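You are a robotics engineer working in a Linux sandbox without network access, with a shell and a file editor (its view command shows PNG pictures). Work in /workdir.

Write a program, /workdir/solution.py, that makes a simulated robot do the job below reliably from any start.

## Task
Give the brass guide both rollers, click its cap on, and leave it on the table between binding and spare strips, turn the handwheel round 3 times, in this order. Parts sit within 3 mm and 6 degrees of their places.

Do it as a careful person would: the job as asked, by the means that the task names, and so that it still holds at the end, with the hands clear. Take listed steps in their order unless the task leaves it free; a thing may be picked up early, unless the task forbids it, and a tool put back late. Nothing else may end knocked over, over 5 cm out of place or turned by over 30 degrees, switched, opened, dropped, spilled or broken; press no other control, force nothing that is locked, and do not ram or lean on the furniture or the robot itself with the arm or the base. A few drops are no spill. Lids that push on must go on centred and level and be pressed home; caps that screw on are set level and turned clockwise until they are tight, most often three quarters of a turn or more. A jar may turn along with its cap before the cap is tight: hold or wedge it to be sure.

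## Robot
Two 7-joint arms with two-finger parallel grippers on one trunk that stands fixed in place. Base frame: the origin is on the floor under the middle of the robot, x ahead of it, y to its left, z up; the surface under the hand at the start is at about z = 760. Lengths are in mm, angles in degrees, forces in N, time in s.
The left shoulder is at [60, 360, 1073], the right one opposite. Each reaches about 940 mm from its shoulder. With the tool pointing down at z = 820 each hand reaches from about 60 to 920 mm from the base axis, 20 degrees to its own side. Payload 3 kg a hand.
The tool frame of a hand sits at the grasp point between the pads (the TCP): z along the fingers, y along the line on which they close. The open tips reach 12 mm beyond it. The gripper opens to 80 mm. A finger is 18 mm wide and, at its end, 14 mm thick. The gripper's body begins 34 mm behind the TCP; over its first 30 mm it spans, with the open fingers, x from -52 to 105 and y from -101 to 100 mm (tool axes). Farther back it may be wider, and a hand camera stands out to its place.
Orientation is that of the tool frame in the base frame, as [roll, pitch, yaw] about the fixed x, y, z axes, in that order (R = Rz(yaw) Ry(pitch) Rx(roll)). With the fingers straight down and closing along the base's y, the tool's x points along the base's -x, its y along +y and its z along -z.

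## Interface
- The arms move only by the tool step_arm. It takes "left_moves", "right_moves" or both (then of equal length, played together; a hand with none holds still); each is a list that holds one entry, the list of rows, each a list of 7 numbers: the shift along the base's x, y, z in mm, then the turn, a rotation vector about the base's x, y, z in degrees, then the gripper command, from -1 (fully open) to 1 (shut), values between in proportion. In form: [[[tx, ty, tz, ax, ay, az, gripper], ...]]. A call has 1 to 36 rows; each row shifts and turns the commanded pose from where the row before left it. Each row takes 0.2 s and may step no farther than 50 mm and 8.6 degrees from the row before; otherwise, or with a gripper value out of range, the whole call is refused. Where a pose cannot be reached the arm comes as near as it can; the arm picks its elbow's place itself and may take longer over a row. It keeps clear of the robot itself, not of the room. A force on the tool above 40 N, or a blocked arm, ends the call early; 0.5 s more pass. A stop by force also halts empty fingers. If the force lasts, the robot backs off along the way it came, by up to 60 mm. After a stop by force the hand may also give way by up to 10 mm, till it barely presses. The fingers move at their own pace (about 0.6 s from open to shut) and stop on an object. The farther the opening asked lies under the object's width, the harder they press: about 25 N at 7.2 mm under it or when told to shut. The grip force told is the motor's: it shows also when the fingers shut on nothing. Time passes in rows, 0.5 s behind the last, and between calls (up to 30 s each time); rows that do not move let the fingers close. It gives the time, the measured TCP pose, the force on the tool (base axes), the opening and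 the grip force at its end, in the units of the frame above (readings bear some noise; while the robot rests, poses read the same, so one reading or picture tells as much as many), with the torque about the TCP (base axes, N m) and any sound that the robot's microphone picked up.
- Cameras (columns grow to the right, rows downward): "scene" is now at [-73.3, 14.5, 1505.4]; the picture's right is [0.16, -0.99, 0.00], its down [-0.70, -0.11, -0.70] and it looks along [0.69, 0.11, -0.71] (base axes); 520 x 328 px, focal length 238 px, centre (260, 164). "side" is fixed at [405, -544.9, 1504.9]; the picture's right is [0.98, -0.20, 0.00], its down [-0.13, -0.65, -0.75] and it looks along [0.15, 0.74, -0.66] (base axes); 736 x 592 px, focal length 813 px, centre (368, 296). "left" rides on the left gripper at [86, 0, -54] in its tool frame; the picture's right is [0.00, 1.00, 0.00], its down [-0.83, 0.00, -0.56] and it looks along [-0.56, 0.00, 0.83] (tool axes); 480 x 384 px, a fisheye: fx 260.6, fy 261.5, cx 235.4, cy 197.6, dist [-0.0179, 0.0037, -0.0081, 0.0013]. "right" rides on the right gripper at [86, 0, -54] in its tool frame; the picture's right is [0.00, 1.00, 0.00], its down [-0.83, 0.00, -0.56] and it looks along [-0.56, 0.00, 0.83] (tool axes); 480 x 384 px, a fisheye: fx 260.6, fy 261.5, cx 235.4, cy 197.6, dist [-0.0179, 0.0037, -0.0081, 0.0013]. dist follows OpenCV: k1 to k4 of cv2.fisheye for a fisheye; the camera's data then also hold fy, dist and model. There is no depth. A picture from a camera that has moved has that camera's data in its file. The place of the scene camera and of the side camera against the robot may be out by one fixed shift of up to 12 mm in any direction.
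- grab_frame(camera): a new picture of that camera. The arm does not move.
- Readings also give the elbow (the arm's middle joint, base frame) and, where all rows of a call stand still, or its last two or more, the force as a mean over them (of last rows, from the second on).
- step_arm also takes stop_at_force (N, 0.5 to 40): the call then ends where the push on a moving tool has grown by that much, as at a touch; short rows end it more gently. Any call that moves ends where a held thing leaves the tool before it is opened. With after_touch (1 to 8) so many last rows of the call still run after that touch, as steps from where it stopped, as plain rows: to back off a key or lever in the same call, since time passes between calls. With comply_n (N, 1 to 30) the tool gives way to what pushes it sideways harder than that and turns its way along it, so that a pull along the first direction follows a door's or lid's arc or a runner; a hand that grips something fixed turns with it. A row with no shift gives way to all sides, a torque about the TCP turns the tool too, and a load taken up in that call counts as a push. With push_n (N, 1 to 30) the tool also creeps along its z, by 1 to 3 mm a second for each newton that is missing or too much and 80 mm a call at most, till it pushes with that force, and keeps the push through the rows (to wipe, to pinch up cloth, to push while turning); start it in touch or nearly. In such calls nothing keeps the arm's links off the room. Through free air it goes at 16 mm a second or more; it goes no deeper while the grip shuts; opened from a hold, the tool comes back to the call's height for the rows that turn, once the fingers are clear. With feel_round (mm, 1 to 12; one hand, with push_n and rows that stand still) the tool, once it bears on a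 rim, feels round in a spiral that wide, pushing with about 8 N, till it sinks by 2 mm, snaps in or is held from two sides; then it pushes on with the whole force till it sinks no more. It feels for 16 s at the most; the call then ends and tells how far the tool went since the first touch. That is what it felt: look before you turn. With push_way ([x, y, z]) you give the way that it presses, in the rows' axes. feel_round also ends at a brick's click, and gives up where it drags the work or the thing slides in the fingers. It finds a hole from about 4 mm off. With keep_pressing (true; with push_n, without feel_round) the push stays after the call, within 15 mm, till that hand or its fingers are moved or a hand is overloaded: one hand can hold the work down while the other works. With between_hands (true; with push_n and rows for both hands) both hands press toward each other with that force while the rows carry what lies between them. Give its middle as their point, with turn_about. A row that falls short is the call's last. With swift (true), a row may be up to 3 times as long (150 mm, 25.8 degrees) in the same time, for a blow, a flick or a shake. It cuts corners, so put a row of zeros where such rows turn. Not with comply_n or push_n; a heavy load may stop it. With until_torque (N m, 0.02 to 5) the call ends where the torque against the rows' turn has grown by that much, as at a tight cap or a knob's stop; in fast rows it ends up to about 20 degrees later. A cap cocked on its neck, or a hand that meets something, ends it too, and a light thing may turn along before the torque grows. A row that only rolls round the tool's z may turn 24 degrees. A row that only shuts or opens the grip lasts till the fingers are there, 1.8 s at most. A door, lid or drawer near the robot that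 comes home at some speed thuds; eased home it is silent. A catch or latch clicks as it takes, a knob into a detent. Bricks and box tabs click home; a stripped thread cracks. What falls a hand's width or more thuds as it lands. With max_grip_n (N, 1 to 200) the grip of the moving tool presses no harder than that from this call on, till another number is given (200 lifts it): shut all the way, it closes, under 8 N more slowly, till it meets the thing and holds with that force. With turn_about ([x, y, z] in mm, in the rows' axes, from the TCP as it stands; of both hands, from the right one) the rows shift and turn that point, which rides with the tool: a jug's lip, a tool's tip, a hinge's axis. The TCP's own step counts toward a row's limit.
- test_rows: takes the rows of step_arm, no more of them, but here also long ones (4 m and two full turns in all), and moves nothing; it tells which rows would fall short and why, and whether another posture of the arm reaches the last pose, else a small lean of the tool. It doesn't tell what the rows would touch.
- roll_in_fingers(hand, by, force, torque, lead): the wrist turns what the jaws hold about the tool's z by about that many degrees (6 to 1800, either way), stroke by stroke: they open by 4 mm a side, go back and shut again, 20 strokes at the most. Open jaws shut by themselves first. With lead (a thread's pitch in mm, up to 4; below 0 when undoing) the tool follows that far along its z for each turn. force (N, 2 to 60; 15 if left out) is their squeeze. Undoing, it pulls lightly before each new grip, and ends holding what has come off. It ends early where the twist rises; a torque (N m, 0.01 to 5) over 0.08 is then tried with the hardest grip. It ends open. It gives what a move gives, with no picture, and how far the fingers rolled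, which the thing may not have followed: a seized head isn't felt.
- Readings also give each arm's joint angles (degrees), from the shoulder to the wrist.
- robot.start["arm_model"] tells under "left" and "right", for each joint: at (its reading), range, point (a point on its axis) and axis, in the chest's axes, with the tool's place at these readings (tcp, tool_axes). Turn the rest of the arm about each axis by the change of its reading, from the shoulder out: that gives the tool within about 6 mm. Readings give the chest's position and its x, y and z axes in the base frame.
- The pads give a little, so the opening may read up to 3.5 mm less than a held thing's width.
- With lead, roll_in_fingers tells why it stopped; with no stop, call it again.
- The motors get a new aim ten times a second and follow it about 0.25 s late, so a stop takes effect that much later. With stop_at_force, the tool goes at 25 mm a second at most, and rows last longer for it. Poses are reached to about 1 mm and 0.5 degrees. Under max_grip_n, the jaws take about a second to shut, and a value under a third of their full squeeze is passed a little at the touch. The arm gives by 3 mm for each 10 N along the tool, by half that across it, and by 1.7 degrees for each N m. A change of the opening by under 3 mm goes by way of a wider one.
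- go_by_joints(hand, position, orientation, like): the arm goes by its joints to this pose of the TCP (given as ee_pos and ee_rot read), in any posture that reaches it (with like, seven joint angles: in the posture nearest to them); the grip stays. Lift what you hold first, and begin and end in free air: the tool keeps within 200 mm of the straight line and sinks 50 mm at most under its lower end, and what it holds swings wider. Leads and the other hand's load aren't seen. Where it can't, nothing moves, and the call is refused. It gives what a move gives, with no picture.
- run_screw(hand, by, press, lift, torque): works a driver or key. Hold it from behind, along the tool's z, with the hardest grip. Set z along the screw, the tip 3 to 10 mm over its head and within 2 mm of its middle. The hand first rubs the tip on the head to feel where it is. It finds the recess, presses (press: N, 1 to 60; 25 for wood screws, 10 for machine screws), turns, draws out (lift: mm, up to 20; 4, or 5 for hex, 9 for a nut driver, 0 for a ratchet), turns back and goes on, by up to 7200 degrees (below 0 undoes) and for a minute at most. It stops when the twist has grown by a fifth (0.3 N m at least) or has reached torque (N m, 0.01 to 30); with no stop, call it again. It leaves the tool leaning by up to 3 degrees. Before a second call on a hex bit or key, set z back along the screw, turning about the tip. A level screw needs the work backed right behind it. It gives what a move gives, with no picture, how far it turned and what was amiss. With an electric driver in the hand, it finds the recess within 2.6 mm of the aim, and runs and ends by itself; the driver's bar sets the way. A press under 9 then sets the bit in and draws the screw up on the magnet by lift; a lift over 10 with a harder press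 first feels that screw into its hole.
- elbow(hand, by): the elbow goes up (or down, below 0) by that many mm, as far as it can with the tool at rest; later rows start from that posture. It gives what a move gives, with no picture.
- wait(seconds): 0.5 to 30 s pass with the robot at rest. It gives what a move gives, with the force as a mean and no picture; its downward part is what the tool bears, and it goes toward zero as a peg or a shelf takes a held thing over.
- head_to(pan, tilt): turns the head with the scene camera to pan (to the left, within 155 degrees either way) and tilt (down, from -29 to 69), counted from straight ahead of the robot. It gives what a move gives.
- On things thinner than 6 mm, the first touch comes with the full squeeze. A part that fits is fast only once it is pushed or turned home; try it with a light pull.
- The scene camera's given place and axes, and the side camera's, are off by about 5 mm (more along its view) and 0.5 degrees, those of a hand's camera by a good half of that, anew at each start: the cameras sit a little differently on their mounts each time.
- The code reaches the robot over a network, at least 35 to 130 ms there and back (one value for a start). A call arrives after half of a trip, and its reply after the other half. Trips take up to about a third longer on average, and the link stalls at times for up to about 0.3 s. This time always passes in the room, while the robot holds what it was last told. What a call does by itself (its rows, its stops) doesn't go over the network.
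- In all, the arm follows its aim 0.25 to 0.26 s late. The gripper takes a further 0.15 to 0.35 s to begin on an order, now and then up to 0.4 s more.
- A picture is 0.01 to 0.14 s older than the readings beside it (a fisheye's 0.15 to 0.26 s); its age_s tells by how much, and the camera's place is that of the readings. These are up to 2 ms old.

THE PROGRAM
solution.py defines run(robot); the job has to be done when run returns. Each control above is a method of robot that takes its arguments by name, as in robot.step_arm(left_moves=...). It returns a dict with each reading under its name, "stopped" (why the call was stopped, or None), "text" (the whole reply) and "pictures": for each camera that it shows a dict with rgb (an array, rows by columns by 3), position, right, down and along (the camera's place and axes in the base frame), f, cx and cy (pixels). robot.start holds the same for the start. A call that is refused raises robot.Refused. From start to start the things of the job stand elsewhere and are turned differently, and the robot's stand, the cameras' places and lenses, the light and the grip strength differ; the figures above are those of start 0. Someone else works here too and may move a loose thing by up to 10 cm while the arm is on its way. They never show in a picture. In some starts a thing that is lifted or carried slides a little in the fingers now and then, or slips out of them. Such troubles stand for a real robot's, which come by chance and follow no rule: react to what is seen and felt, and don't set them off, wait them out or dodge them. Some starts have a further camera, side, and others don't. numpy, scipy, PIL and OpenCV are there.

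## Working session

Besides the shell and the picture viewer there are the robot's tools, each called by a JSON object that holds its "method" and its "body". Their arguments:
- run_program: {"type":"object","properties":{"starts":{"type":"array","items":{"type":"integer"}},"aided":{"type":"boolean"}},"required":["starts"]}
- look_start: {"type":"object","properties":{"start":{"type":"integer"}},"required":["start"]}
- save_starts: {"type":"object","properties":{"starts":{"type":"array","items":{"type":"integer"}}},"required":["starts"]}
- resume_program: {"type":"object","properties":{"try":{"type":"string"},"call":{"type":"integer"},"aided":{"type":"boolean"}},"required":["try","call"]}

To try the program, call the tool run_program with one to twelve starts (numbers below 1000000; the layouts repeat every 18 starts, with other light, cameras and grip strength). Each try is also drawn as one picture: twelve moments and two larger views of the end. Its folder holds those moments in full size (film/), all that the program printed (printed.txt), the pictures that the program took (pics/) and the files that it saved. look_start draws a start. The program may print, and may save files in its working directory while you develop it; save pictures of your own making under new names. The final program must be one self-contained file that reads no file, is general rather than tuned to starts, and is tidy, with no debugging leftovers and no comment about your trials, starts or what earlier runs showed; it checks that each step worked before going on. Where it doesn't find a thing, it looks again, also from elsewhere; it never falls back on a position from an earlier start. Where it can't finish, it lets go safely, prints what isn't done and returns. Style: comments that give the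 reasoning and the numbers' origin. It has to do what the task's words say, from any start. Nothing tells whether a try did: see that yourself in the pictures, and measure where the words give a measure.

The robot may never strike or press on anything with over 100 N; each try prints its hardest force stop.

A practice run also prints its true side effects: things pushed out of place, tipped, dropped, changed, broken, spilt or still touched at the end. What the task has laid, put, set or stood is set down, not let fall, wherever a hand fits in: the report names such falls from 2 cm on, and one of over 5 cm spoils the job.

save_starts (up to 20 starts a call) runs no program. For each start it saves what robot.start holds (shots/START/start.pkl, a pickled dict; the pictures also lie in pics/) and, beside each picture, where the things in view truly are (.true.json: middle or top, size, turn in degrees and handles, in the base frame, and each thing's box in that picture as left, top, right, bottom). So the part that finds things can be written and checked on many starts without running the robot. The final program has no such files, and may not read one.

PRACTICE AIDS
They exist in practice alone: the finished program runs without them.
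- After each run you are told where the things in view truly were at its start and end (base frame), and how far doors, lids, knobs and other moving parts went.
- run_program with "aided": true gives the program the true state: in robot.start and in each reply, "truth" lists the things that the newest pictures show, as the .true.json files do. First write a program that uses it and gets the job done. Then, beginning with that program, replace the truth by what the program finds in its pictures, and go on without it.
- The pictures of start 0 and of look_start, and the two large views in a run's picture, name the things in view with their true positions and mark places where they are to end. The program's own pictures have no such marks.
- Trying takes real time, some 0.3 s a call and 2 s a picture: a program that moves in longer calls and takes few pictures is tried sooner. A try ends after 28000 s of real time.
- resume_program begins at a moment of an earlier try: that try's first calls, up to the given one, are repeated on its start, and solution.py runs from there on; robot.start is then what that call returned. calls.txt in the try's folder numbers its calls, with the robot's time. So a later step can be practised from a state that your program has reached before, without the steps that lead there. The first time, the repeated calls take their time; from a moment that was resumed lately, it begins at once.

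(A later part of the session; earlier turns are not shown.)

```bash
cd /workdir; cat src/g_job.py
```

```text
# -------------------------------------------------------------------------------------- the job

LEANS = (0.0, -12.0, -20.0, -25.0, 15.0, 30.0)
OVER_PIN = PIN_TOP + 6.0        # height of the fingertips that passes over every part
CARRY = {"roller": 20.0, "cap": 20.0, "guide": 20.0}
OPENING = {"roller": 54.0, "cap": 30.0, "guide": 26.0}
GRIP = 25.0
TURNS = 3

# What is in the hand: its kind, its foot and axis in tool axes, and where it was taken from.
Load = namedtuple("Load", "kind foot axis source")
# Where a load is to go: spots that will do, heights of the fingertips there, and the part there.
Goal = namedtuple("Goal", "spots tips part")


class Job:
    def __init__(self, robot):
        self.robot = robot
        self.hand = Hand(robot)
        self.mount = self.bench = self.overview = self.place = self.load = None
        self.parts, self.felt, self.sightings = [], [], []
        self.calibrations = 0
        self.turned = 0.0

    # Moving about.

    def boxes(self, but=None):
        boxes = list(self.felt)
        for part in self.parts:
            if part is not but:
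                shape = shape_of(part.kind, part.level)
                boxes.append(self.bench.post(part.foot, shape.radius, shape.height))
                if part.kind == "guide":
                    top = CAP_SEAT + CAP.height if part.level == 3 else PIN_TOP
                    boxes.append(self.bench.post(part.foot, CAP.radius, top))
        return boxes

    def travel(self, goal, but=None):
        """Go to a stance round whatever is in the way; a load stays low and over the table."""
        start, front = self.hand.stance, self.bench.yaw + 90
        if self.load:
            rows, heights = (-170, -110, -50), {round(s[2] - TABLE_Z) for s in (start, goal)}
        else:
            rows, heights = (-250, -160, -60), (OVER_PIN + 20, 170, 300)
        via = np.array([stance_at(self.bench.point(u, w, h), front + yaw, lean)
                        for u in (-210, -150, -90, -30, 50, 150, 250, 340) for w in rows for h in heights
                        for yaw in range(-135, 136, 45) for lean in {round(start[4]), round(goal[4]), 0}])
        boxes, load = self.boxes(but), ROLLER.radius if self.load and self.load.kind == "roller" else 0
        for margin in (25, 8):
            legs = route(start, goal, via, lambda s: self.bench.room(*poses_of(s), self.hand.width, boxes, load),
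                         margin)
            if legs is not None:
                break
        else:
            raise Trouble("there is no clear way for the arm")
        self.hand.raise_elbow()
        for leg in legs:
            self.hand.go(leg, 15.0 if self.load else 30.0)

    def best_stance(self, foot, tips, lean, opening, but):
        """The roomiest stance over a spot with that lean, and its cost; the cost is infinite if
        none is clear at all the heights tips of the fingertips. It stands at the first of them.
        """
        turns = np.arange(-180, 180, 15.0)
        stances = np.array([[stance_at(at_height(foot, h + tips_below_tcp(lean)), self.bench.yaw + 90 + yaw, lean)
                             for yaw in turns] for h in tips])
        room = np.min([self.bench.room(*poses_of(s), opening, self.boxes(but)) for s in stances], axis=0)
        # An upright hand with the camera to the front is the plainest; room counts up to a limit.
        cost = 0.04 * abs(turns) + 0.3 * abs(lean) - np.minimum(room, [20, 10]) @ [0.7, 1]
        cost[room.min(axis=1) < 1] = np.inf
        return stances[0, cost.argmin()], cost.min()

    def view_from(self, u, w, h, yaw, lean):
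        self.travel(stance_at(self.bench.point(u, w, h), self.bench.yaw + yaw, lean))
        return self.look()

    # Looking.

    def look(self):
        return View(self.robot.grab_frame(camera="left")["pictures"]["left"], self.mount)

    def park_right_arm(self):
        """Beside its own shoulder the right hand neither blocks the left arm nor hides the table."""
        way = SHOULDER * [1, -1, 1] + [270, -40, 130] - self.robot.start["right_ee_pos"]
        rows = int(np.linalg.norm(way) // 35) + 1
        self.hand.take(self.robot.step_arm(right_moves=[[[*(way / rows).tolist(), 0, 0, 0, -1]] * rows]))

    def find_table(self):
        """Look down from 420 mm over the table, which is above all that stands on it."""
        can = None
        for x, y in ((580, -10), (540, 60), (600, 130), (500, -70), (480, 150)):
            self.hand.go(stance_at(at_height((x, y), 420), 135, 15), 35.0)
            view = self.look()
            bench = find_bench(view)
            can = bench and find_can(view, bench)
            if bench:
                self.bench, self.overview = bench, view
            if can:
                break
        if self.bench is None:
            raise Trouble("the sewing machine's table is not to be seen")
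        self.bench.tall += can or []

    @property
    def guide(self):
        return next((part for part in self.parts if part.kind == "guide"), None)

    def loose(self, kind):
        return [part for part in self.parts if part.kind == kind]

    def all_found(self):
        guide = self.guide
        return (len(self.loose("guide")) == 1 and len(self.loose("roller")) == 2 - min(guide.level, 2)
                and len(self.loose("cap")) == (guide.level < 3))

    def parts_in(self, view):
        seen = find_parts(view, self.bench)
        if self.mount is None:
            self.sightings += [(view, shape_of(part.kind, part.level), part.foot) for part in seen]
        return seen

    def survey(self):
        """Look over the table from its front until every part is accounted for."""
        self.parts = []
        for u, w, yaw in ((-60, -200, 90), (100, -200, 90), (-190, -200, 90), (300, -200, 110),
                          (-130, -130, 140), (-130, -130, 50), (30, -230, 60), (-20, -230, 130)):
            try:
                seen = self.parts_in(self.view_from(u, w, 170, yaw, -12))
            except Trouble:
                continue
            # There is one guide and one cap, so a newer sighting of them overrules an older one.
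            kinds = {part.kind for part in seen} - {"roller"}
            self.parts = seen + [old for old in self.parts if old.kind not in kinds
                                 and all(apart(old.foot, new.foot) > 24 for new in seen)]
            if self.all_found():
                return
        raise Trouble("not all parts of the guide are to be seen")

    def calibrate_camera(self):
        """Look at the parts from several sides and heights, and take the camera's error from that."""
        self.calibrations += 1
        roller = min(self.loose("roller") or self.parts,
                     key=lambda part: apart(part.foot, self.bench.point(-110, -160)))
        u, w, _ = self.bench.local(roller.foot)
        for h, yaw, lean in ((62, 30, 0), (62, 90, 0), (62, 150, 0), (62, 195, 0), (70, 90, 30), (150, 90, 0)):
            try:
                self.parts_in(self.view_from(u, w, h, yaw, lean))
            except Trouble:
                continue
        self.mount = calibrate(self.sightings)
        self.overview.remount(self.mount)
        bench = fit_bench(self.overview, self.bench)
        if bench:
            bench.tall += find_can(self.overview, bench) or self.bench.tall[len(bench.tall):]
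            self.bench = bench

    def find_place(self):
        for u, w, h, yaw in ((330, -190, 120, 120), (300, -200, 170, 100), (360, -220, 150, 140)):
            place = find_gap(self.view_from(u, w, h, yaw, -12), self.bench)
            if place is not None:
                # At the end of the arm's reach, a spot up to 24 mm nearer is still well in the gap.
                nearer = -unit(self.bench.axes[:, 0] + 1.5 * self.bench.axes[:, 1])
                return Goal([place + by * nearer for by in (0, 8, 16, 24)], (seat(2), seat(2) + 30), None)
        raise Trouble("the binding and the spare strips are not to be seen")

    def sight(self, part, view, hidden=None):
        """Find a part again in a close picture, also if someone has moved it, and note its place."""
        seen = examine(view, part, hidden)
        if seen.score < 0.75:
            others = [other for other in self.parts if other is not part]
            found = [new for new in find_parts(view, self.bench, hidden)
                     if new.kind == part.kind and all(apart(new.foot, old.foot) > 15 for old in others)]
            if not found:
                raise Trouble(f"the {part.kind} is not where it was")
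            seen = min(found, key=lambda new: apart(new.foot, part.foot))
        self.parts = [seen if other is part else other for other in self.parts]
        return seen

    # Handling.

    def load_pose(self):
        return self.hand.position + self.hand.rotation @ self.load.foot, self.hand.rotation @ self.load.axis

    def check_load(self, view):
        """Measure how the load sits in the fingers now. Gives a test for what it hides."""
        shape = shape_of(self.load.kind, 2)
        fit = fit_part(view, shape, *self.load_pose(), (1, 5, 5), behind(self.hand.fingers()))
        self.fitted = fit
        if self.hand.width < 8 or (fit.score < 0.5 and self.load.kind != "guide"):
            raise Trouble(f"the {self.load.kind} is no longer in the fingers as it was taken")
        return behind(self.hand.fingers() + [rim_points(view.origin, shape, fit.foot, fit.axis, Outline.ANGLES)[0]])

    def stance_at_goal(self, goal, kind, lean):
        """The best stance at any of a goal's spots, its cost and that spot; later spots cost more."""
        options = [(*self.best_stance(spot, goal.tips, lean, OPENING[kind], goal.part), spot) for spot in goal.spots]
        return min(((stance, cost + 4 * k, spot) for k, (stance, cost, spot) in enumerate(options)),
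                   key=lambda option: option[1])

    def pick(self, part, goal):
        """Take a part off the table, with a lean of the hand that will also do at the goal.

        The guide is taken by its cap. The fingertips feel for what the gripped piece stands on.
        """
        floor, opening = seat(2) if part.kind == "guide" else 0.0, OPENING[part.kind]
        hover = max(OVER_PIN, floor + CAP.height + 10)
        self.hand.open_to(opening)
        for _ in range(5):
            plans = [(self.best_stance(part.foot, (hover, floor + 1), lean, opening, part),
                      self.stance_at_goal(goal, part.kind, lean)[1]) for lean in LEANS]
            (stance, cost), later = min(plans, key=lambda plan: plan[0][1] + plan[1])
            if not np.isfinite(cost + later):
                raise Trouble(f"the hand has no room at the {part.kind}")
            self.travel(stance, part)
            part = self.sight(part, self.look())
            if apart(part.foot, stance) > 10:
                continue
            tips = TABLE_Z + floor + tips_below_tcp(stance[4])
            stance[:3] = *part.foot[:2], tips + (ROLLER if part.kind == "roller" else CAP).height + 7
            self.hand.sink(stance, step=4.0)
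            part = self.sight(part, self.look())
            if apart(part.foot, stance) < 3:
                break
            self.hand.rise(hover + TABLE_Z + tips_below_tcp(stance[4]) - stance[2])
        else:
            raise Trouble(f"the {part.kind} keeps moving")
        stance[:3] = *part.foot[:2], tips - 5
        self.hand.sink(stance)
        if self.hand.position[2] > tips + 3.5:
            sides = self.hand.rotation[:, 1] * (opening / 2 + 7)
            self.felt += [self.bench.post(part.foot + side, 3, self.hand.position[2] - tips + floor)
                          for side in (sides, -sides)]
            raise Trouble(f"something lies under the fingers beside the {part.kind}")
        stance[2] = self.hand.position[2] + (1.0 if part.kind == "roller" else 2.0)
        self.hand.go(stance)
        self.hand.shut(GRIP)
        wanted = 2 * (ROLLER if part.kind == "roller" else CAP).radius
        if not wanted - 4 < self.hand.width < wanted + 1.5:
            raise Trouble(f"the fingers missed the {part.kind}")
        # Shutting centres the part between the pads.
        foot = (part.foot - self.hand.position) @ self.hand.rotation * [1, 0, 1]
        self.load = Load(part.kind, foot, UP @ self.hand.rotation, part.foot)
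        self.parts = [other for other in self.parts if other is not part]
        self.check_load(self.look())
        self.hand.rise(CARRY[part.kind])
        self.check_load(self.look())

    def stance_for_load(self, stance, foot):
        """The stance with that yaw and lean that has the load's foot at a point."""
        return np.r_[foot - attitude(*stance[3:]) @ self.load.foot, stance[3:]]

    def let_go(self):
        self.hand.open_to(OPENING[self.load.kind])
        self.load = None
        self.hand.rise(CAP.height + 12)

    def put_on_pin(self):
        """Thread the held roller or cap on the guide's pin and press it home."""
        kind, guide = self.load.kind, self.guide
        home = CAP_SEAT if kind == "cap" else seat(guide.level)
        for _ in range(5):
            stance, cost = self.best_stance(guide.foot, (OVER_PIN, home), self.hand.stance[4], OPENING[kind], guide)
            if not np.isfinite(cost):
                raise Trouble("the hand has no room at the guide")
            self.travel(self.stance_for_load(stance, guide.foot + (OVER_PIN + 4) * UP))
            view = self.look()
            guide = self.sight(guide, view, self.check_load(view))
            if apart(guide.foot, stance) > 10:
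                continue
            self.hand.go(self.stance_for_load(stance, guide.foot + OVER_PIN * UP))
            view = self.look()
            guide = self.sight(guide, view, self.check_load(view))
            if apart(guide.foot, self.load_pose()[0]) < 2.5:
                break
        else:
            raise Trouble(f"the {kind} could not be brought over the pin")
        self.hand.heard = ""
        self.hand.go(self.stance_for_load(stance, guide.foot + (PIN_TOP + 3) * UP))
        for force in (3.0, 6.0):
            if self.load_pose()[0][2] - TABLE_Z > home + 1:
                self.hand.sink(self.stance_for_load(stance, guide.foot + (home - 2) * UP), 1.0, force)
        if kind == "cap" or self.load_pose()[0][2] - TABLE_Z > home + 1:
            self.hand.follow([], rest=2, push_n=20 if kind == "cap" else 8, feel_round=2, push_way=[0, 0, -1])
        if self.load_pose()[0][2] - TABLE_Z > home + 2.5:
            raise Trouble(f"the {kind} did not go down the pin")
        self.let_go()
        seated = guide._replace(level=guide.level + 1)
        self.parts = [seated if other is guide else other for other in self.parts]
        if self.sight(seated, self.look()).level != seated.level:
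            raise Trouble(f"the {kind} is not on the guide")

    def put_down(self, goal):
        """Stand the load on the table, by touch."""
        kind = self.load.kind
        stance, cost, spot = self.stance_at_goal(goal, kind, self.hand.stance[4])
        if not np.isfinite(cost):
            raise Trouble(f"the hand has no room to put the {kind} down")
        self.travel(self.stance_for_load(stance, spot + CARRY[kind] * UP))
        self.check_load(self.look())
        if not self.hand.sink(self.stance_for_load(stance, spot - 4 * UP), step=1.0):
            raise Trouble(f"the {kind} did not meet the table")
        self.let_go()
        self.parts.append(Part(kind, spot, 3 if kind == "guide" else 0, 0))
        self.sight(self.parts[-1], self.look())

    def recover(self):
        """Empty the hand without dropping anything, and lift it clear of the parts."""
        if self.load and self.hand.width > 8:
            try:
                if self.load.kind != "guide":
                    self.hand.rise(max(0.0, OVER_PIN - (self.load_pose()[0][2] - TABLE_Z)))
                    self.travel(self.stance_for_load(self.hand.stance, self.load.source + CARRY[self.load.kind] * UP))
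            except Trouble:
                pass
            self.hand.sink(self.stance_for_load(self.hand.stance, at_height(self.load_pose()[0], -4)))
        if self.hand.grip > 0.9:
            self.hand.open_to(self.hand.width + 14)
        self.load, self.parts = None, []
        self.hand.rise(max(0.0, TABLE_Z + OVER_PIN + 25 - self.hand.stance[2]))

    def guide_is_placed(self):
        return min(apart(self.guide.foot, spot) for spot in self.place.spots) < 6

    def build_and_place(self):
        """Do whichever step is next by what lies on the table, and look anew after any trouble."""
        setbacks = 0
        while True:
            try:
                if not self.all_found():
                    self.survey()
                guide = self.guide
                if self.mount is None and self.calibrations < 2:
                    self.calibrate_camera()
                    self.survey()
                elif guide.level < 3:
                    part = min(self.loose("roller" if guide.level < 2 else "cap"),
                               key=lambda part: apart(part.foot, guide.foot))
                    self.pick(part, Goal([guide.foot], (OVER_PIN, seat(guide.level)), guide))
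                    self.put_on_pin()
                elif self.place is None:
                    self.place = self.find_place()
                elif not self.guide_is_placed():
                    self.pick(guide, self.place._replace(part=guide))
                    self.put_down(self.place)
                else:
                    return
            except Trouble as trouble:
                setbacks += 1
                print(f"Setback: {trouble}.")
                self.recover()
                if setbacks == 8:
                    raise

    # The handwheel.

    def measure_wheel(self):
        """The middle of the wheel's rim and the angle of its mark, seen from above its face."""
        views = [self.view_from(-72, w, 235, 0, 42) for w in (10, -30)]
        centre = find_wheel(views, self.bench)
        if centre is None:
            views.append(self.view_from(-60, -10, 260, 0, 40))
            centre = find_wheel(views[-1:], self.bench)
        if centre is None:
            raise Trouble("the handwheel is not to be seen")
        return centre, find_mark(views, centre, -self.bench.axes[:, 0])

    def stroke_wheel(self, centre, angle):
        """Turn the wheel by an angle in strokes, top toward the operator as the machine runs.

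        The wheel is as wide as the jaws open, so they pinch it along a chord, 25 mm off its axle,
        with the fingers 25 degrees off the axle's line to keep the wrist off the oil can.
        """
        axle, upright = -self.bench.axes[:, 0], attitude(self.bench.yaw, 65.0)

        def poses(angles, off):
            angles, off = np.broadcast_arrays(np.atleast_1d(angles), off)
            spin = turn(angles[:, None] * axle)
            return centre + 3.5 * axle + off[:, None] * (spin @ UP), spin @ upright

        def arc(start, end, off):
            return zip(*poses(np.linspace(start, end, int(abs(end - start) // 6) + 2), off))

        around = Bench(self.bench.origin, self.bench.yaw)
        around.tall = [box for box in self.bench.tall if box != WHEEL_BOX]
        angles = np.arange(0.0, 131.0, 5.0)
        clear = np.min([around.room(*poses(angles, off), FULL_OPENING) for off in (25, 55)], axis=(0, 2)) > 0
        if not clear[:10].all():
            raise Trouble("the hand has no room at the handwheel")
        strokes = int(np.ceil(angle / angles[np.argmin(np.r_[clear, False]) - 1]))
        self.travel(stance_at(poses(0.0, 70)[0][0], self.bench.yaw, 65.0))
        self.hand.glide(zip(*poses(0.0, [62, 55])))
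        for _ in range(strokes):
            self.hand.follow(zip(*poses(0.0, np.arange(52, 24, -3))), rest=1, stop_at_force=5)
            self.hand.shut(15)
            start = self.hand.rotation
            # The pads stand 75 mm apart on the chord; under 60 they have missed the wheel.
            if self.hand.width > 60:
                self.hand.follow(arc(0.0, angle / strokes, 25), rest=1)
            reached = turn_between(start, self.hand.rotation) @ axle
            self.turned += reached
            self.hand.open_to(FULL_OPENING)
            self.hand.glide([*zip(*poses(reached, [35, 45, 55])), *arc(reached, 0.0, 55)])
        self.hand.glide(zip(*poses(0.0, [62, 70])))

    def turn_wheel(self):
        """Turn the wheel lap by lap, counting by the hand and correcting by the mark."""
        self.hand.open_to(FULL_OPENING)
        centre, zero = self.measure_wheel()
        for lap in range(1, TURNS + 1):
            # The wheel lags the hand by about 9 degrees a lap; the aim is to end 9 past the lap.
            ahead = 360 * lap + 18 - self.turned
            for _ in range(8):
                self.stroke_wheel(centre, ahead)
                mark = self.measure_wheel()[1]
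                if zero is not None and mark is None:
                    ahead = 70.0        # less than the 90 degrees in which the mark can be seen
                    continue
                if zero is not None:
                    # The wheel can slip behind the hand, but it cannot run ahead of it.
                    self.turned -= (self.turned + 30 - mark + zero) % 360 - 30
                if self.turned > 360 * lap + (3 if lap == TURNS else -20):
                    break
                ahead = 360 * lap + 12 - self.turned
            else:
                raise Trouble("the handwheel does not follow the hand")


def run(robot):
    job = Job(robot)
    try:
        job.park_right_arm()
        job.find_table()
        job.build_and_place()
        job.turn_wheel()
        job.hand.rise(40)
        job.view_from(-60, -200, 300, 90, 0)
        print("Done.")
    except Trouble as trouble:
        print(f"Not done: {trouble}.")
```

```bash
cd /workdir; cat src/c_view.py src/d_parts.py src/e_bench.py
```

```text
# ------------------------------------------------------------------------------------ pictures

class View:
    """A picture with its colour cast taken out, and the camera that took it."""

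    def __init__(self, picture, mount=None):
        self.picture = picture
        rgb = np.asarray(picture["rgb"], np.float32)
        # The table and the robot are the brightest colourless things in any view.
        flat = rgb.reshape(-1, 3)[::7]
        top, low = flat.max(axis=1), flat.min(axis=1)
        pale = flat[(top - low < 0.25 * top) & (top < 250)]
        pale = pale[pale[:, 1] >= np.percentile(pale[:, 1], 60)] if len(pale) else flat + 1
        self.rgb = rgb / np.median(pale, axis=0).astype(np.float32)
        self.focal = np.array([picture["f"], picture.get("fy", picture["f"])])
        self.centre = np.array([picture["cx"], picture["cy"]])
        self.given = np.column_stack([picture["right"], picture["down"], picture["along"]])
        self.remount(mount)

    def remount(self, mount):
        """Correct the camera's given place by a shift and a turn in its own axes, if known.

        doubt is how far off the height of a thing on the table may then seem.
        """
        self.doubt, mount = (3.0, np.zeros(6)) if mount is None else (0.2, mount)
        self.origin = np.array(self.picture["position"]) + self.given @ mount[:3]
        self.axes = self.given @ turn(mount[3:])

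    def project(self, points):
        q = (points - self.origin) @ self.axes
        if self.picture.get("model") == "fisheye":
            r = np.hypot(q[..., 0], q[..., 1]) + 1e-9
            t = np.minimum(np.arctan2(r, q[..., 2]), 1.6)    # the lens sees nothing behind itself
            scale = t * (1 + sum(k * t ** (2 * i + 2) for i, k in enumerate(self.picture["dist"]))) / r
        else:
            scale = 1 / np.maximum(q[..., 2], 1e-3)
        return q[..., :2] * scale[..., None] * self.focal + self.centre

    def channel(self, weights):
        return self.rgb @ np.array(weights, np.float32)

    def colours(self, points):
        """Red, green and blue at points in space, NaN outside the picture."""
        px = self.project(points)
        return [map_coordinates(self.rgb[..., k], [px[..., 1], px[..., 0]], order=1, cval=np.nan)
                for k in range(3)]

    def edges(self, image, points, outward, tangent, reach, outermost=False):
        """Where the image drops most steeply near each point of an outline, going outward.

        Gives the pixels, the outline's normals in the picture and the size of each drop. With
        outermost, the drop to the ground counts for more than that from a lit to a shaded face.
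        """
        px = self.project(points)
        normal = unit(self.project(points + 0.1 * tangent) - px)[:, ::-1] * [1, -1]
        normal *= np.sign(dots(self.project(points + 0.1 * outward) - px, normal))[:, None]
        offsets = np.arange(-reach - 3, reach + 3.01, 0.25)          # 3 px more to smooth over
        line = px[:, None] + offsets[:, None] * normal[:, None]
        profile = map_coordinates(image, [line[..., 1], line[..., 0]], order=1, mode="nearest")
        slope = -gaussian_filter1d(profile, 3, axis=1, order=1)
        merit = np.where(slope >= maximum_filter1d(slope, 3, axis=1), slope, 0)
        if outermost:
            merit /= profile - profile.min(axis=1, keepdims=True) + 0.1
        row, best = np.arange(len(px)), merit[:, 12:-12].argmax(axis=1) + 12
        a, b, c = (slope[row, best + k] for k in (-1, 0, 1))
        offset = offsets[best] + 0.25 * np.clip((a - c) / (2 * (a - 2 * b + c) - 1e-9), -1, 1)
        drop = profile[row, best - 10] - profile[row, best + 10]
        inside = np.all((px > 3) & (px < np.array(image.shape[::-1]) - 4), axis=1)
        return px + offset[:, None] * normal, normal, np.where(inside, drop, np.nan)


# ------------------------------------------------------------------------------- round parts

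# A part is a cylinder with rounded rims, measured in close pictures. tint weighs red, green and
# blue so that the part stands out from anything white, grey or black.
Shape = namedtuple("Shape", "radius height rounding bore tint")
ROLLER = Shape(20.0, 10.6, 0.6, 4.3, (1, 0, -1))
DISC = Shape(20.0, 4.0, 0.8, 0.0, (0.5, 0.5, -1))
CAP = Shape(8.0, 16.0, 1.5, 0.0, (-1, 0, 1))
WHEEL = Shape(40.0, 25.0, 4.0, 0.0, (-1, 0, 0))
PIN_TOP, CAP_SEAT = 35.0, 26.5

Fit = namedtuple("Fit", "foot axis score")


def seat(level):
    """Height over the table of the disc's top with that many rollers on it."""
    return DISC.height + level * ROLLER.height


def rim_points(eye, shape, foot, axis, angles):
    """Outline of a part seen from above its top: far top rim, near bottom rim and both sides.

    Gives points, outward directions and tangents; with a bore, the bore's top rim comes last.
    """
    toward = unit((eye - foot) - axis * ((eye - foot) @ axis))
    side = np.cross(axis, toward)
    core, low, high = shape.radius - shape.rounding, shape.rounding, shape.height - shape.rounding
    graze = np.arccos(min(1.0, core / ((eye - foot) @ toward)))
    around = np.r_[angles, [graze] * 3, [-graze] * 3][:, None]
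    radial = np.cos(around) * toward + np.sin(around) * side
    rise = np.r_[np.where(abs(angles) < graze, low, high), np.linspace(low, high, 5)[[1, 2, 3] * 2]]
    points = foot + core * radial + rise[:, None] * axis
    tangent = np.cross(axis, radial)
    tangent[len(angles):] = axis
    outward = unit(np.cross(tangent, points - eye))
    outward *= np.sign(dots(outward, points - foot - axis * shape.height / 2))[:, None]
    points = points + shape.rounding * outward
    if shape.bore:
        radial = radial[:len(angles):2]
        points = np.r_[points, foot + shape.height * axis + shape.bore * radial]
        outward, tangent = np.r_[outward, -radial], np.r_[tangent, np.cross(axis, radial)]
    return points, outward, tangent


class Outline:
    """The edges of one part in one picture, and how far a pose of the part misses them."""

    ANGLES = np.radians(np.arange(-175, 180, 10.0))
    OUTER = len(ANGLES) + 6

    def __init__(self, view, shape, foot, axis, reach, hidden=None):
        self.view, self.shape = view, shape
        points, outward, tangent = rim_points(view.origin, shape, foot, axis, self.ANGLES)
        n = self.OUTER
        found = [view.edges(view.channel(shape.tint), points[:n], outward[:n], tangent[:n], reach, True)]
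        if shape.bore:
            found.append(view.edges(view.channel((1, 0, 0)), points[n:], outward[n:], tangent[n:],
                                    min(reach, 4)))
        self.pixels, self.normals, drop = (np.concatenate(column) for column in zip(*found))
        self.seen = np.isfinite(drop)
        if hidden is not None:
            self.seen &= ~hidden(view, points)
        # Grain alone makes drops of up to 0.02 of white.
        self.used = self.seen & (np.nan_to_num(drop) > 0.025)

    def misses(self, foot, axis, swell=0.0):
        """In pixels; swell is by how much blur makes the part look larger all round."""
        points = rim_points(self.view.origin, self.shape, foot, axis, self.ANGLES)[0]
        return (dots(self.view.project(points) - self.pixels, self.normals) + swell)[self.used]

    def score(self, foot, axis, swell=0.0):
        """Share of the visible outline that has an edge within a pixel of it."""
        if self.seen.mean() < 0.3:
            return 0.0
        return np.sum(abs(self.misses(foot, axis, swell)) < 1.0) / self.seen.sum()


def fit_part(view, shape, foot, axis=UP, slack=None, hidden=None, reaches=(10, 5, 2.5)):
    """Pose of a part near a guess. slack is how far it may be off: level, in height and in tilt.

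    Without it, the part stands somewhere on the table.
    """
    def pose(x):
        tilted = turn([x[3], x[4], 0]) @ axis
        return foot + x[:3] + (axis - tilted) * shape.height / 2, tilted, x[5]

    # Blur swells an outline by half a pixel at most; left free, that would pass for nearness.
    level, height, tilt, swell = (*slack, 0.1) if slack else (100, view.doubt, 0, 0.5)
    spread = np.array([level, level, height, tilt, tilt, swell])
    free = np.eye(6)[spread > 0]
    x = np.zeros(len(free))
    for reach in reaches:
        outline = Outline(view, shape, *pose(x @ free)[:2], reach, hidden)
        if outline.used.sum() < 12:
            return Fit(foot, axis, 0.0)
        x = least_squares(lambda x: np.r_[tamed(outline.misses(*pose(x @ free)), 0.25 * reach),
                                          x / spread[spread > 0]], x, method="lm", ftol=1e-3).x
    return Fit(*pose(x @ free)[:2], outline.score(*pose(x @ free)))


def behind(bodies):
    """A test for points that lie behind convex bodies, given by their corners, or within 2 px."""
    def hidden(view, points):
        hulls = [cv2.convexHull(view.project(body).astype(np.float32)) for body in bodies]
        return np.array([any(cv2.pointPolygonTest(hull, (float(x), float(y)), True) > -2 for hull in hulls)
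                         for x, y in view.project(points)])
    return hidden


def calibrate(sightings):
    """The camera's error on its mount, from parts that lie still and are seen from several sides.

    sightings holds (view, shape, foot), from uncorrected views. None if they are too few.
    """
    feet, outlines = [], []
    for view, shape, foot in sightings:
        # Uncorrected views place a part within 12 mm; one that has been moved counts as another.
        k = next((k for k, other in enumerate(feet) if apart(other, foot) < 12), len(feet))
        feet += [at_height(foot, 0)] * (k == len(feet))
        outlines.append((k, Outline(view, shape, *fit_part(view, shape, foot)[:2], 2.5)))
    # Stated errors: about 3 mm, more along the view, and 0.3 degrees. An edge is good to 0.3 px,
    # but the 50 edges of one outline err together, so the priors weigh as if each were good to 1.5.
    spread = np.r_[3, 3, 5, [0.3] * 3, 0.5, [100] * 2 * len(feet)] / 1.5

    def misses(x):
        for view in {outline.view for _, outline in outlines}:
            view.remount(x[:6])
        return [outline.misses(feet[k] + [*x[7 + 2 * k:9 + 2 * k], 0], UP, x[6]) for k, outline in outlines]

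    x = np.zeros(len(spread))
    for scale in (2.0, 0.7):
        times_seen = np.bincount([k for k, _ in outlines])
        outlines = [(k, outline) for k, outline in outlines if times_seen[k] > 2]
        if sum(outline.shape is not CAP for _, outline in outlines) < 6:
            return None
        x = least_squares(lambda x: np.r_[tamed(np.concatenate(misses(x)), scale), x / spread], x,
                          method="lm", ftol=1e-4).x
        outlines = [pair for pair, miss in zip(outlines, misses(x)) if np.median(abs(miss)) < 1.5]
    return x[:6]
# ------------------------------------------------------------------------------------ the bench

# The table's front edge and near end and the handwheel's axle in the bench frame, and the fixed
# things as boxes (u from, to, w from, to, h from, to, rounding), all measured in pictures.
FRONT_EDGE, NEAR_END, AXLE_HEIGHT = -206.5, -361.5, 202.0
WHEEL_BOX = (-14, 35, -42, 42, 160, 244, 0)
FIXED_BOXES = [
    (35, 150, -52, 52, 0, 308, 0),          # column with the control box on it
    (150, 440, -50, 50, 140, 330, 0),       # arm with the thread guides on it
    (355, 440, -50, 50, 0, 270, 0),         # head, needle and foot
    (355, 385, -75, -40, 135, 265, 0),      # tension knobs
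    (40, 82, -73, -50, 98, 116, 0),         # reverse lever
    (82, 124, -83, -50, 104, 118, 0),       # its paddle
    (60, 112, -72, -50, 143, 193, 0),       # stitch length dial
    (15, 35, 20, 100, 0, 260, 0),           # cable
    (-330, -90, 190, 330, 0, 700, 0)]       # thread stand


class Bench:
    """The bench frame, what stands on the table, and ways for the hand that keep clear of it."""

    def __init__(self, origin, yaw):
        self.origin, self.yaw = origin, yaw
        self.axes = np.column_stack([heading(yaw), heading(yaw - 90), UP])
        self.tall = FIXED_BOXES + [WHEEL_BOX]

    def point(self, u, w, h=0.0):
        return self.origin + np.stack(np.broadcast_arrays(u, w, h), axis=-1) @ self.axes.T

    def local(self, p):
        return (p - self.origin) @ self.axes

    def post(self, p, radius, top, bottom=0.0):
        """The box of an upright round thing."""
        u, w, _ = self.local(p)
        return u, u, w, w, bottom, top, radius

    def gaps(self, points, boxes):
        """Distance of each point from the nearest box."""
        q, boxes = self.local(points)[..., None, :], np.array(boxes, float)
        out = np.maximum(np.maximum(boxes[:, 0:6:2] - q, q - boxes[:, 1:6:2]), 0)
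        level = np.maximum(np.hypot(out[..., 0], out[..., 1]) - boxes[:, 6], 0)
        return np.hypot(level, out[..., 2]).min(axis=-1)

    def in_sight(self, view, p):
        """Whether a point lies on the table with nothing tall between it and the camera."""
        u, w, _ = self.local(p)
        ray = p + np.linspace(0, 1, 60)[:, None] * (view.origin - p)
        return u > NEAR_END + 8 and FRONT_EDGE + 8 < w < 150 and self.gaps(ray, self.tall).min() > 0

    def room(self, p, rot, opening, low=(), load=0.0):
        """For each pose, how far the arm's balls stay from the tall things, and how far from the
        table and the boxes low. A pose out of reach has none of the second kind.

        load is the radius of a held part, which ends level with the fingertips.
        """
        centres, radii, reached = arm_shape(p, rot, opening)
        from_low = (centres[..., 2] - TABLE_Z - radii)[:, 6:].min(axis=1)
        if load:
            ring = (load - 6) * heading(np.arange(0, 360, 45)) - 5 * UP
            centres = np.concatenate([centres, p[:, None] + ring], axis=1)
            radii = np.c_[radii, np.full((len(p), len(ring)), 10)]
        if len(low):
            from_low = np.minimum(from_low, (self.gaps(centres, low) - radii).min(axis=1))
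        return np.c_[(self.gaps(centres, self.tall) - radii).min(axis=1),
                     np.where(reached, from_low, np.minimum(from_low, -5))]


def route(start, goal, via, room, margin):
    """The shortest chain of straight legs over some of the stances via, or None.

    The legs keep a margin from the tall things. Where an end has less room, they gain 1 mm of it
    for each 10 mm from there. This is A* that checks a leg only when its turn comes; a degree
    counts as a mm, and a leg as 30 more.
    """
    ends = np.array([start, goal])
    at_ends = room(ends) - 1

    def clear(stances):
        funnels = at_ends + 0.1 * np.linalg.norm(stances[:, None] - ends, axis=-1)[..., None]
        return np.all(room(stances) >= np.minimum(funnels.min(axis=1), [margin, 0]), axis=1)

    if at_ends[1].min() < -1:
        return None
    nodes = np.r_[ends, via[clear(via)]]
    lengths = np.linalg.norm(nodes[:, None] - nodes, axis=-1) + 30
    queue, came_from = [(0.0, 0.0, 0, 0)], {}
    for _ in range(2000):
        while queue and queue[0][2] in came_from:
            heapq.heappop(queue)
        if not queue:
            break
        _, gone, node, last = heapq.heappop(queue)
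        if node and not clear(stances_between(nodes[last], nodes[node], 10)).all():
            continue
        came_from[node] = last
        if node == 1:
            chain = [1]
            while came_from[chain[0]]:
                chain.insert(0, came_from[chain[0]])
            return nodes[chain]
        for other, length in enumerate(gone + lengths[node]):
            # Counting what is left twice finds a way much sooner, and hardly a longer one.
            heapq.heappush(queue, (length + 2 * (other != 1) * lengths[other, 1], length, other, node))
    return None


def find_bench(view):
    """The bench frame from the table's near corner, white against the floor; None if unseen."""
    cell = 3.0
    grid = np.stack(np.meshgrid(*[np.arange(-600, 600, cell)] * 2, [0]), axis=-1)[:, :, 0]
    grid = grid + at_height(view.origin, 0)
    # The median takes out printed lines; the logarithm makes an edge in shadow count as much.
    grey = np.log(view.colours(grid)[0] + 0.15).astype(np.float32)
    slope = np.stack(np.gradient(cv2.medianBlur(np.nan_to_num(grey), 5))[::-1], axis=-1)
    strong = (np.linalg.norm(slope, axis=-1) > 0.1) & (cv2.erode(np.isfinite(grey).astype(np.uint8),
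                                                                np.ones((9, 9))) > 0)
    spots, slope = grid[strong][:, :2], slope[strong]

    def best_line(inward):
        """Votes for the straight edge that is bright on its inward side, and its offset."""
        facing = unit(slope) @ inward > 0.95
        votes, offsets = np.histogram(spots[facing] @ inward, np.arange(-2000, 2000, cell),
                                      weights=slope[facing] @ inward)
        k = gaussian_filter1d(votes, 1).argmax()
        return votes[k - 1:k + 2].sum(), offsets[k] + cell / 2

    # Both edges of the corner face the robot, and the front edge runs off to the left.
    lines = [(yaw, best_line(heading(yaw)[:2]), best_line(heading(yaw - 90)[:2]))
             for yaw in np.arange(0, 90, 0.5)]
    yaw, (_, end), (_, front) = max(lines, key=lambda line: line[1][0] * line[2][0])
    origin = (end - NEAR_END) * heading(yaw) + (front - FRONT_EDGE) * heading(yaw - 90)
    return fit_bench(view, Bench(at_height(origin, 0), yaw))


def fit_bench(view, bench):
    """Fit a rough bench frame to the table's edges; None if they or the black wheel are not there."""
    along_front, along_end = np.arange(NEAR_END + 10, 250, 8), np.arange(FRONT_EDGE + 10, 30, 5)
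    u = np.r_[along_front, [NEAR_END] * len(along_end)]
    w = np.r_[[FRONT_EDGE] * len(along_front), along_end]
    inward = np.where((w == FRONT_EDGE)[:, None], bench.axes[:, 1], bench.axes[:, 0])
    pixels, normals, drop = view.edges(view.channel((1, 0, 0)), bench.point(u, w), -inward,
                                       np.cross(UP, inward), 6)
    used = np.nan_to_num(drop) > 0.15

    def moved(x):
        return Bench(bench.origin + [x[0], x[1], 0], bench.yaw + x[2])

    def misses(x):
        return dots(view.project(moved(x).point(u, w)) - pixels, normals)[used]

    if used[:len(along_front)].mean() < 0.4 or used[len(along_front):].mean() < 0.4:
        return None
    x = least_squares(misses, np.zeros(3), loss="cauchy", f_scale=0.5).x
    rim = moved(x).point(-2, np.linspace(-30, 30, 13), AXLE_HEIGHT + 25)
    dark = np.nan_to_num(view.colours(rim)[0], nan=1) < 0.3
    return moved(x) if np.mean(abs(misses(x)) < 1) > 0.7 and dark.mean() > 0.6 else None
```

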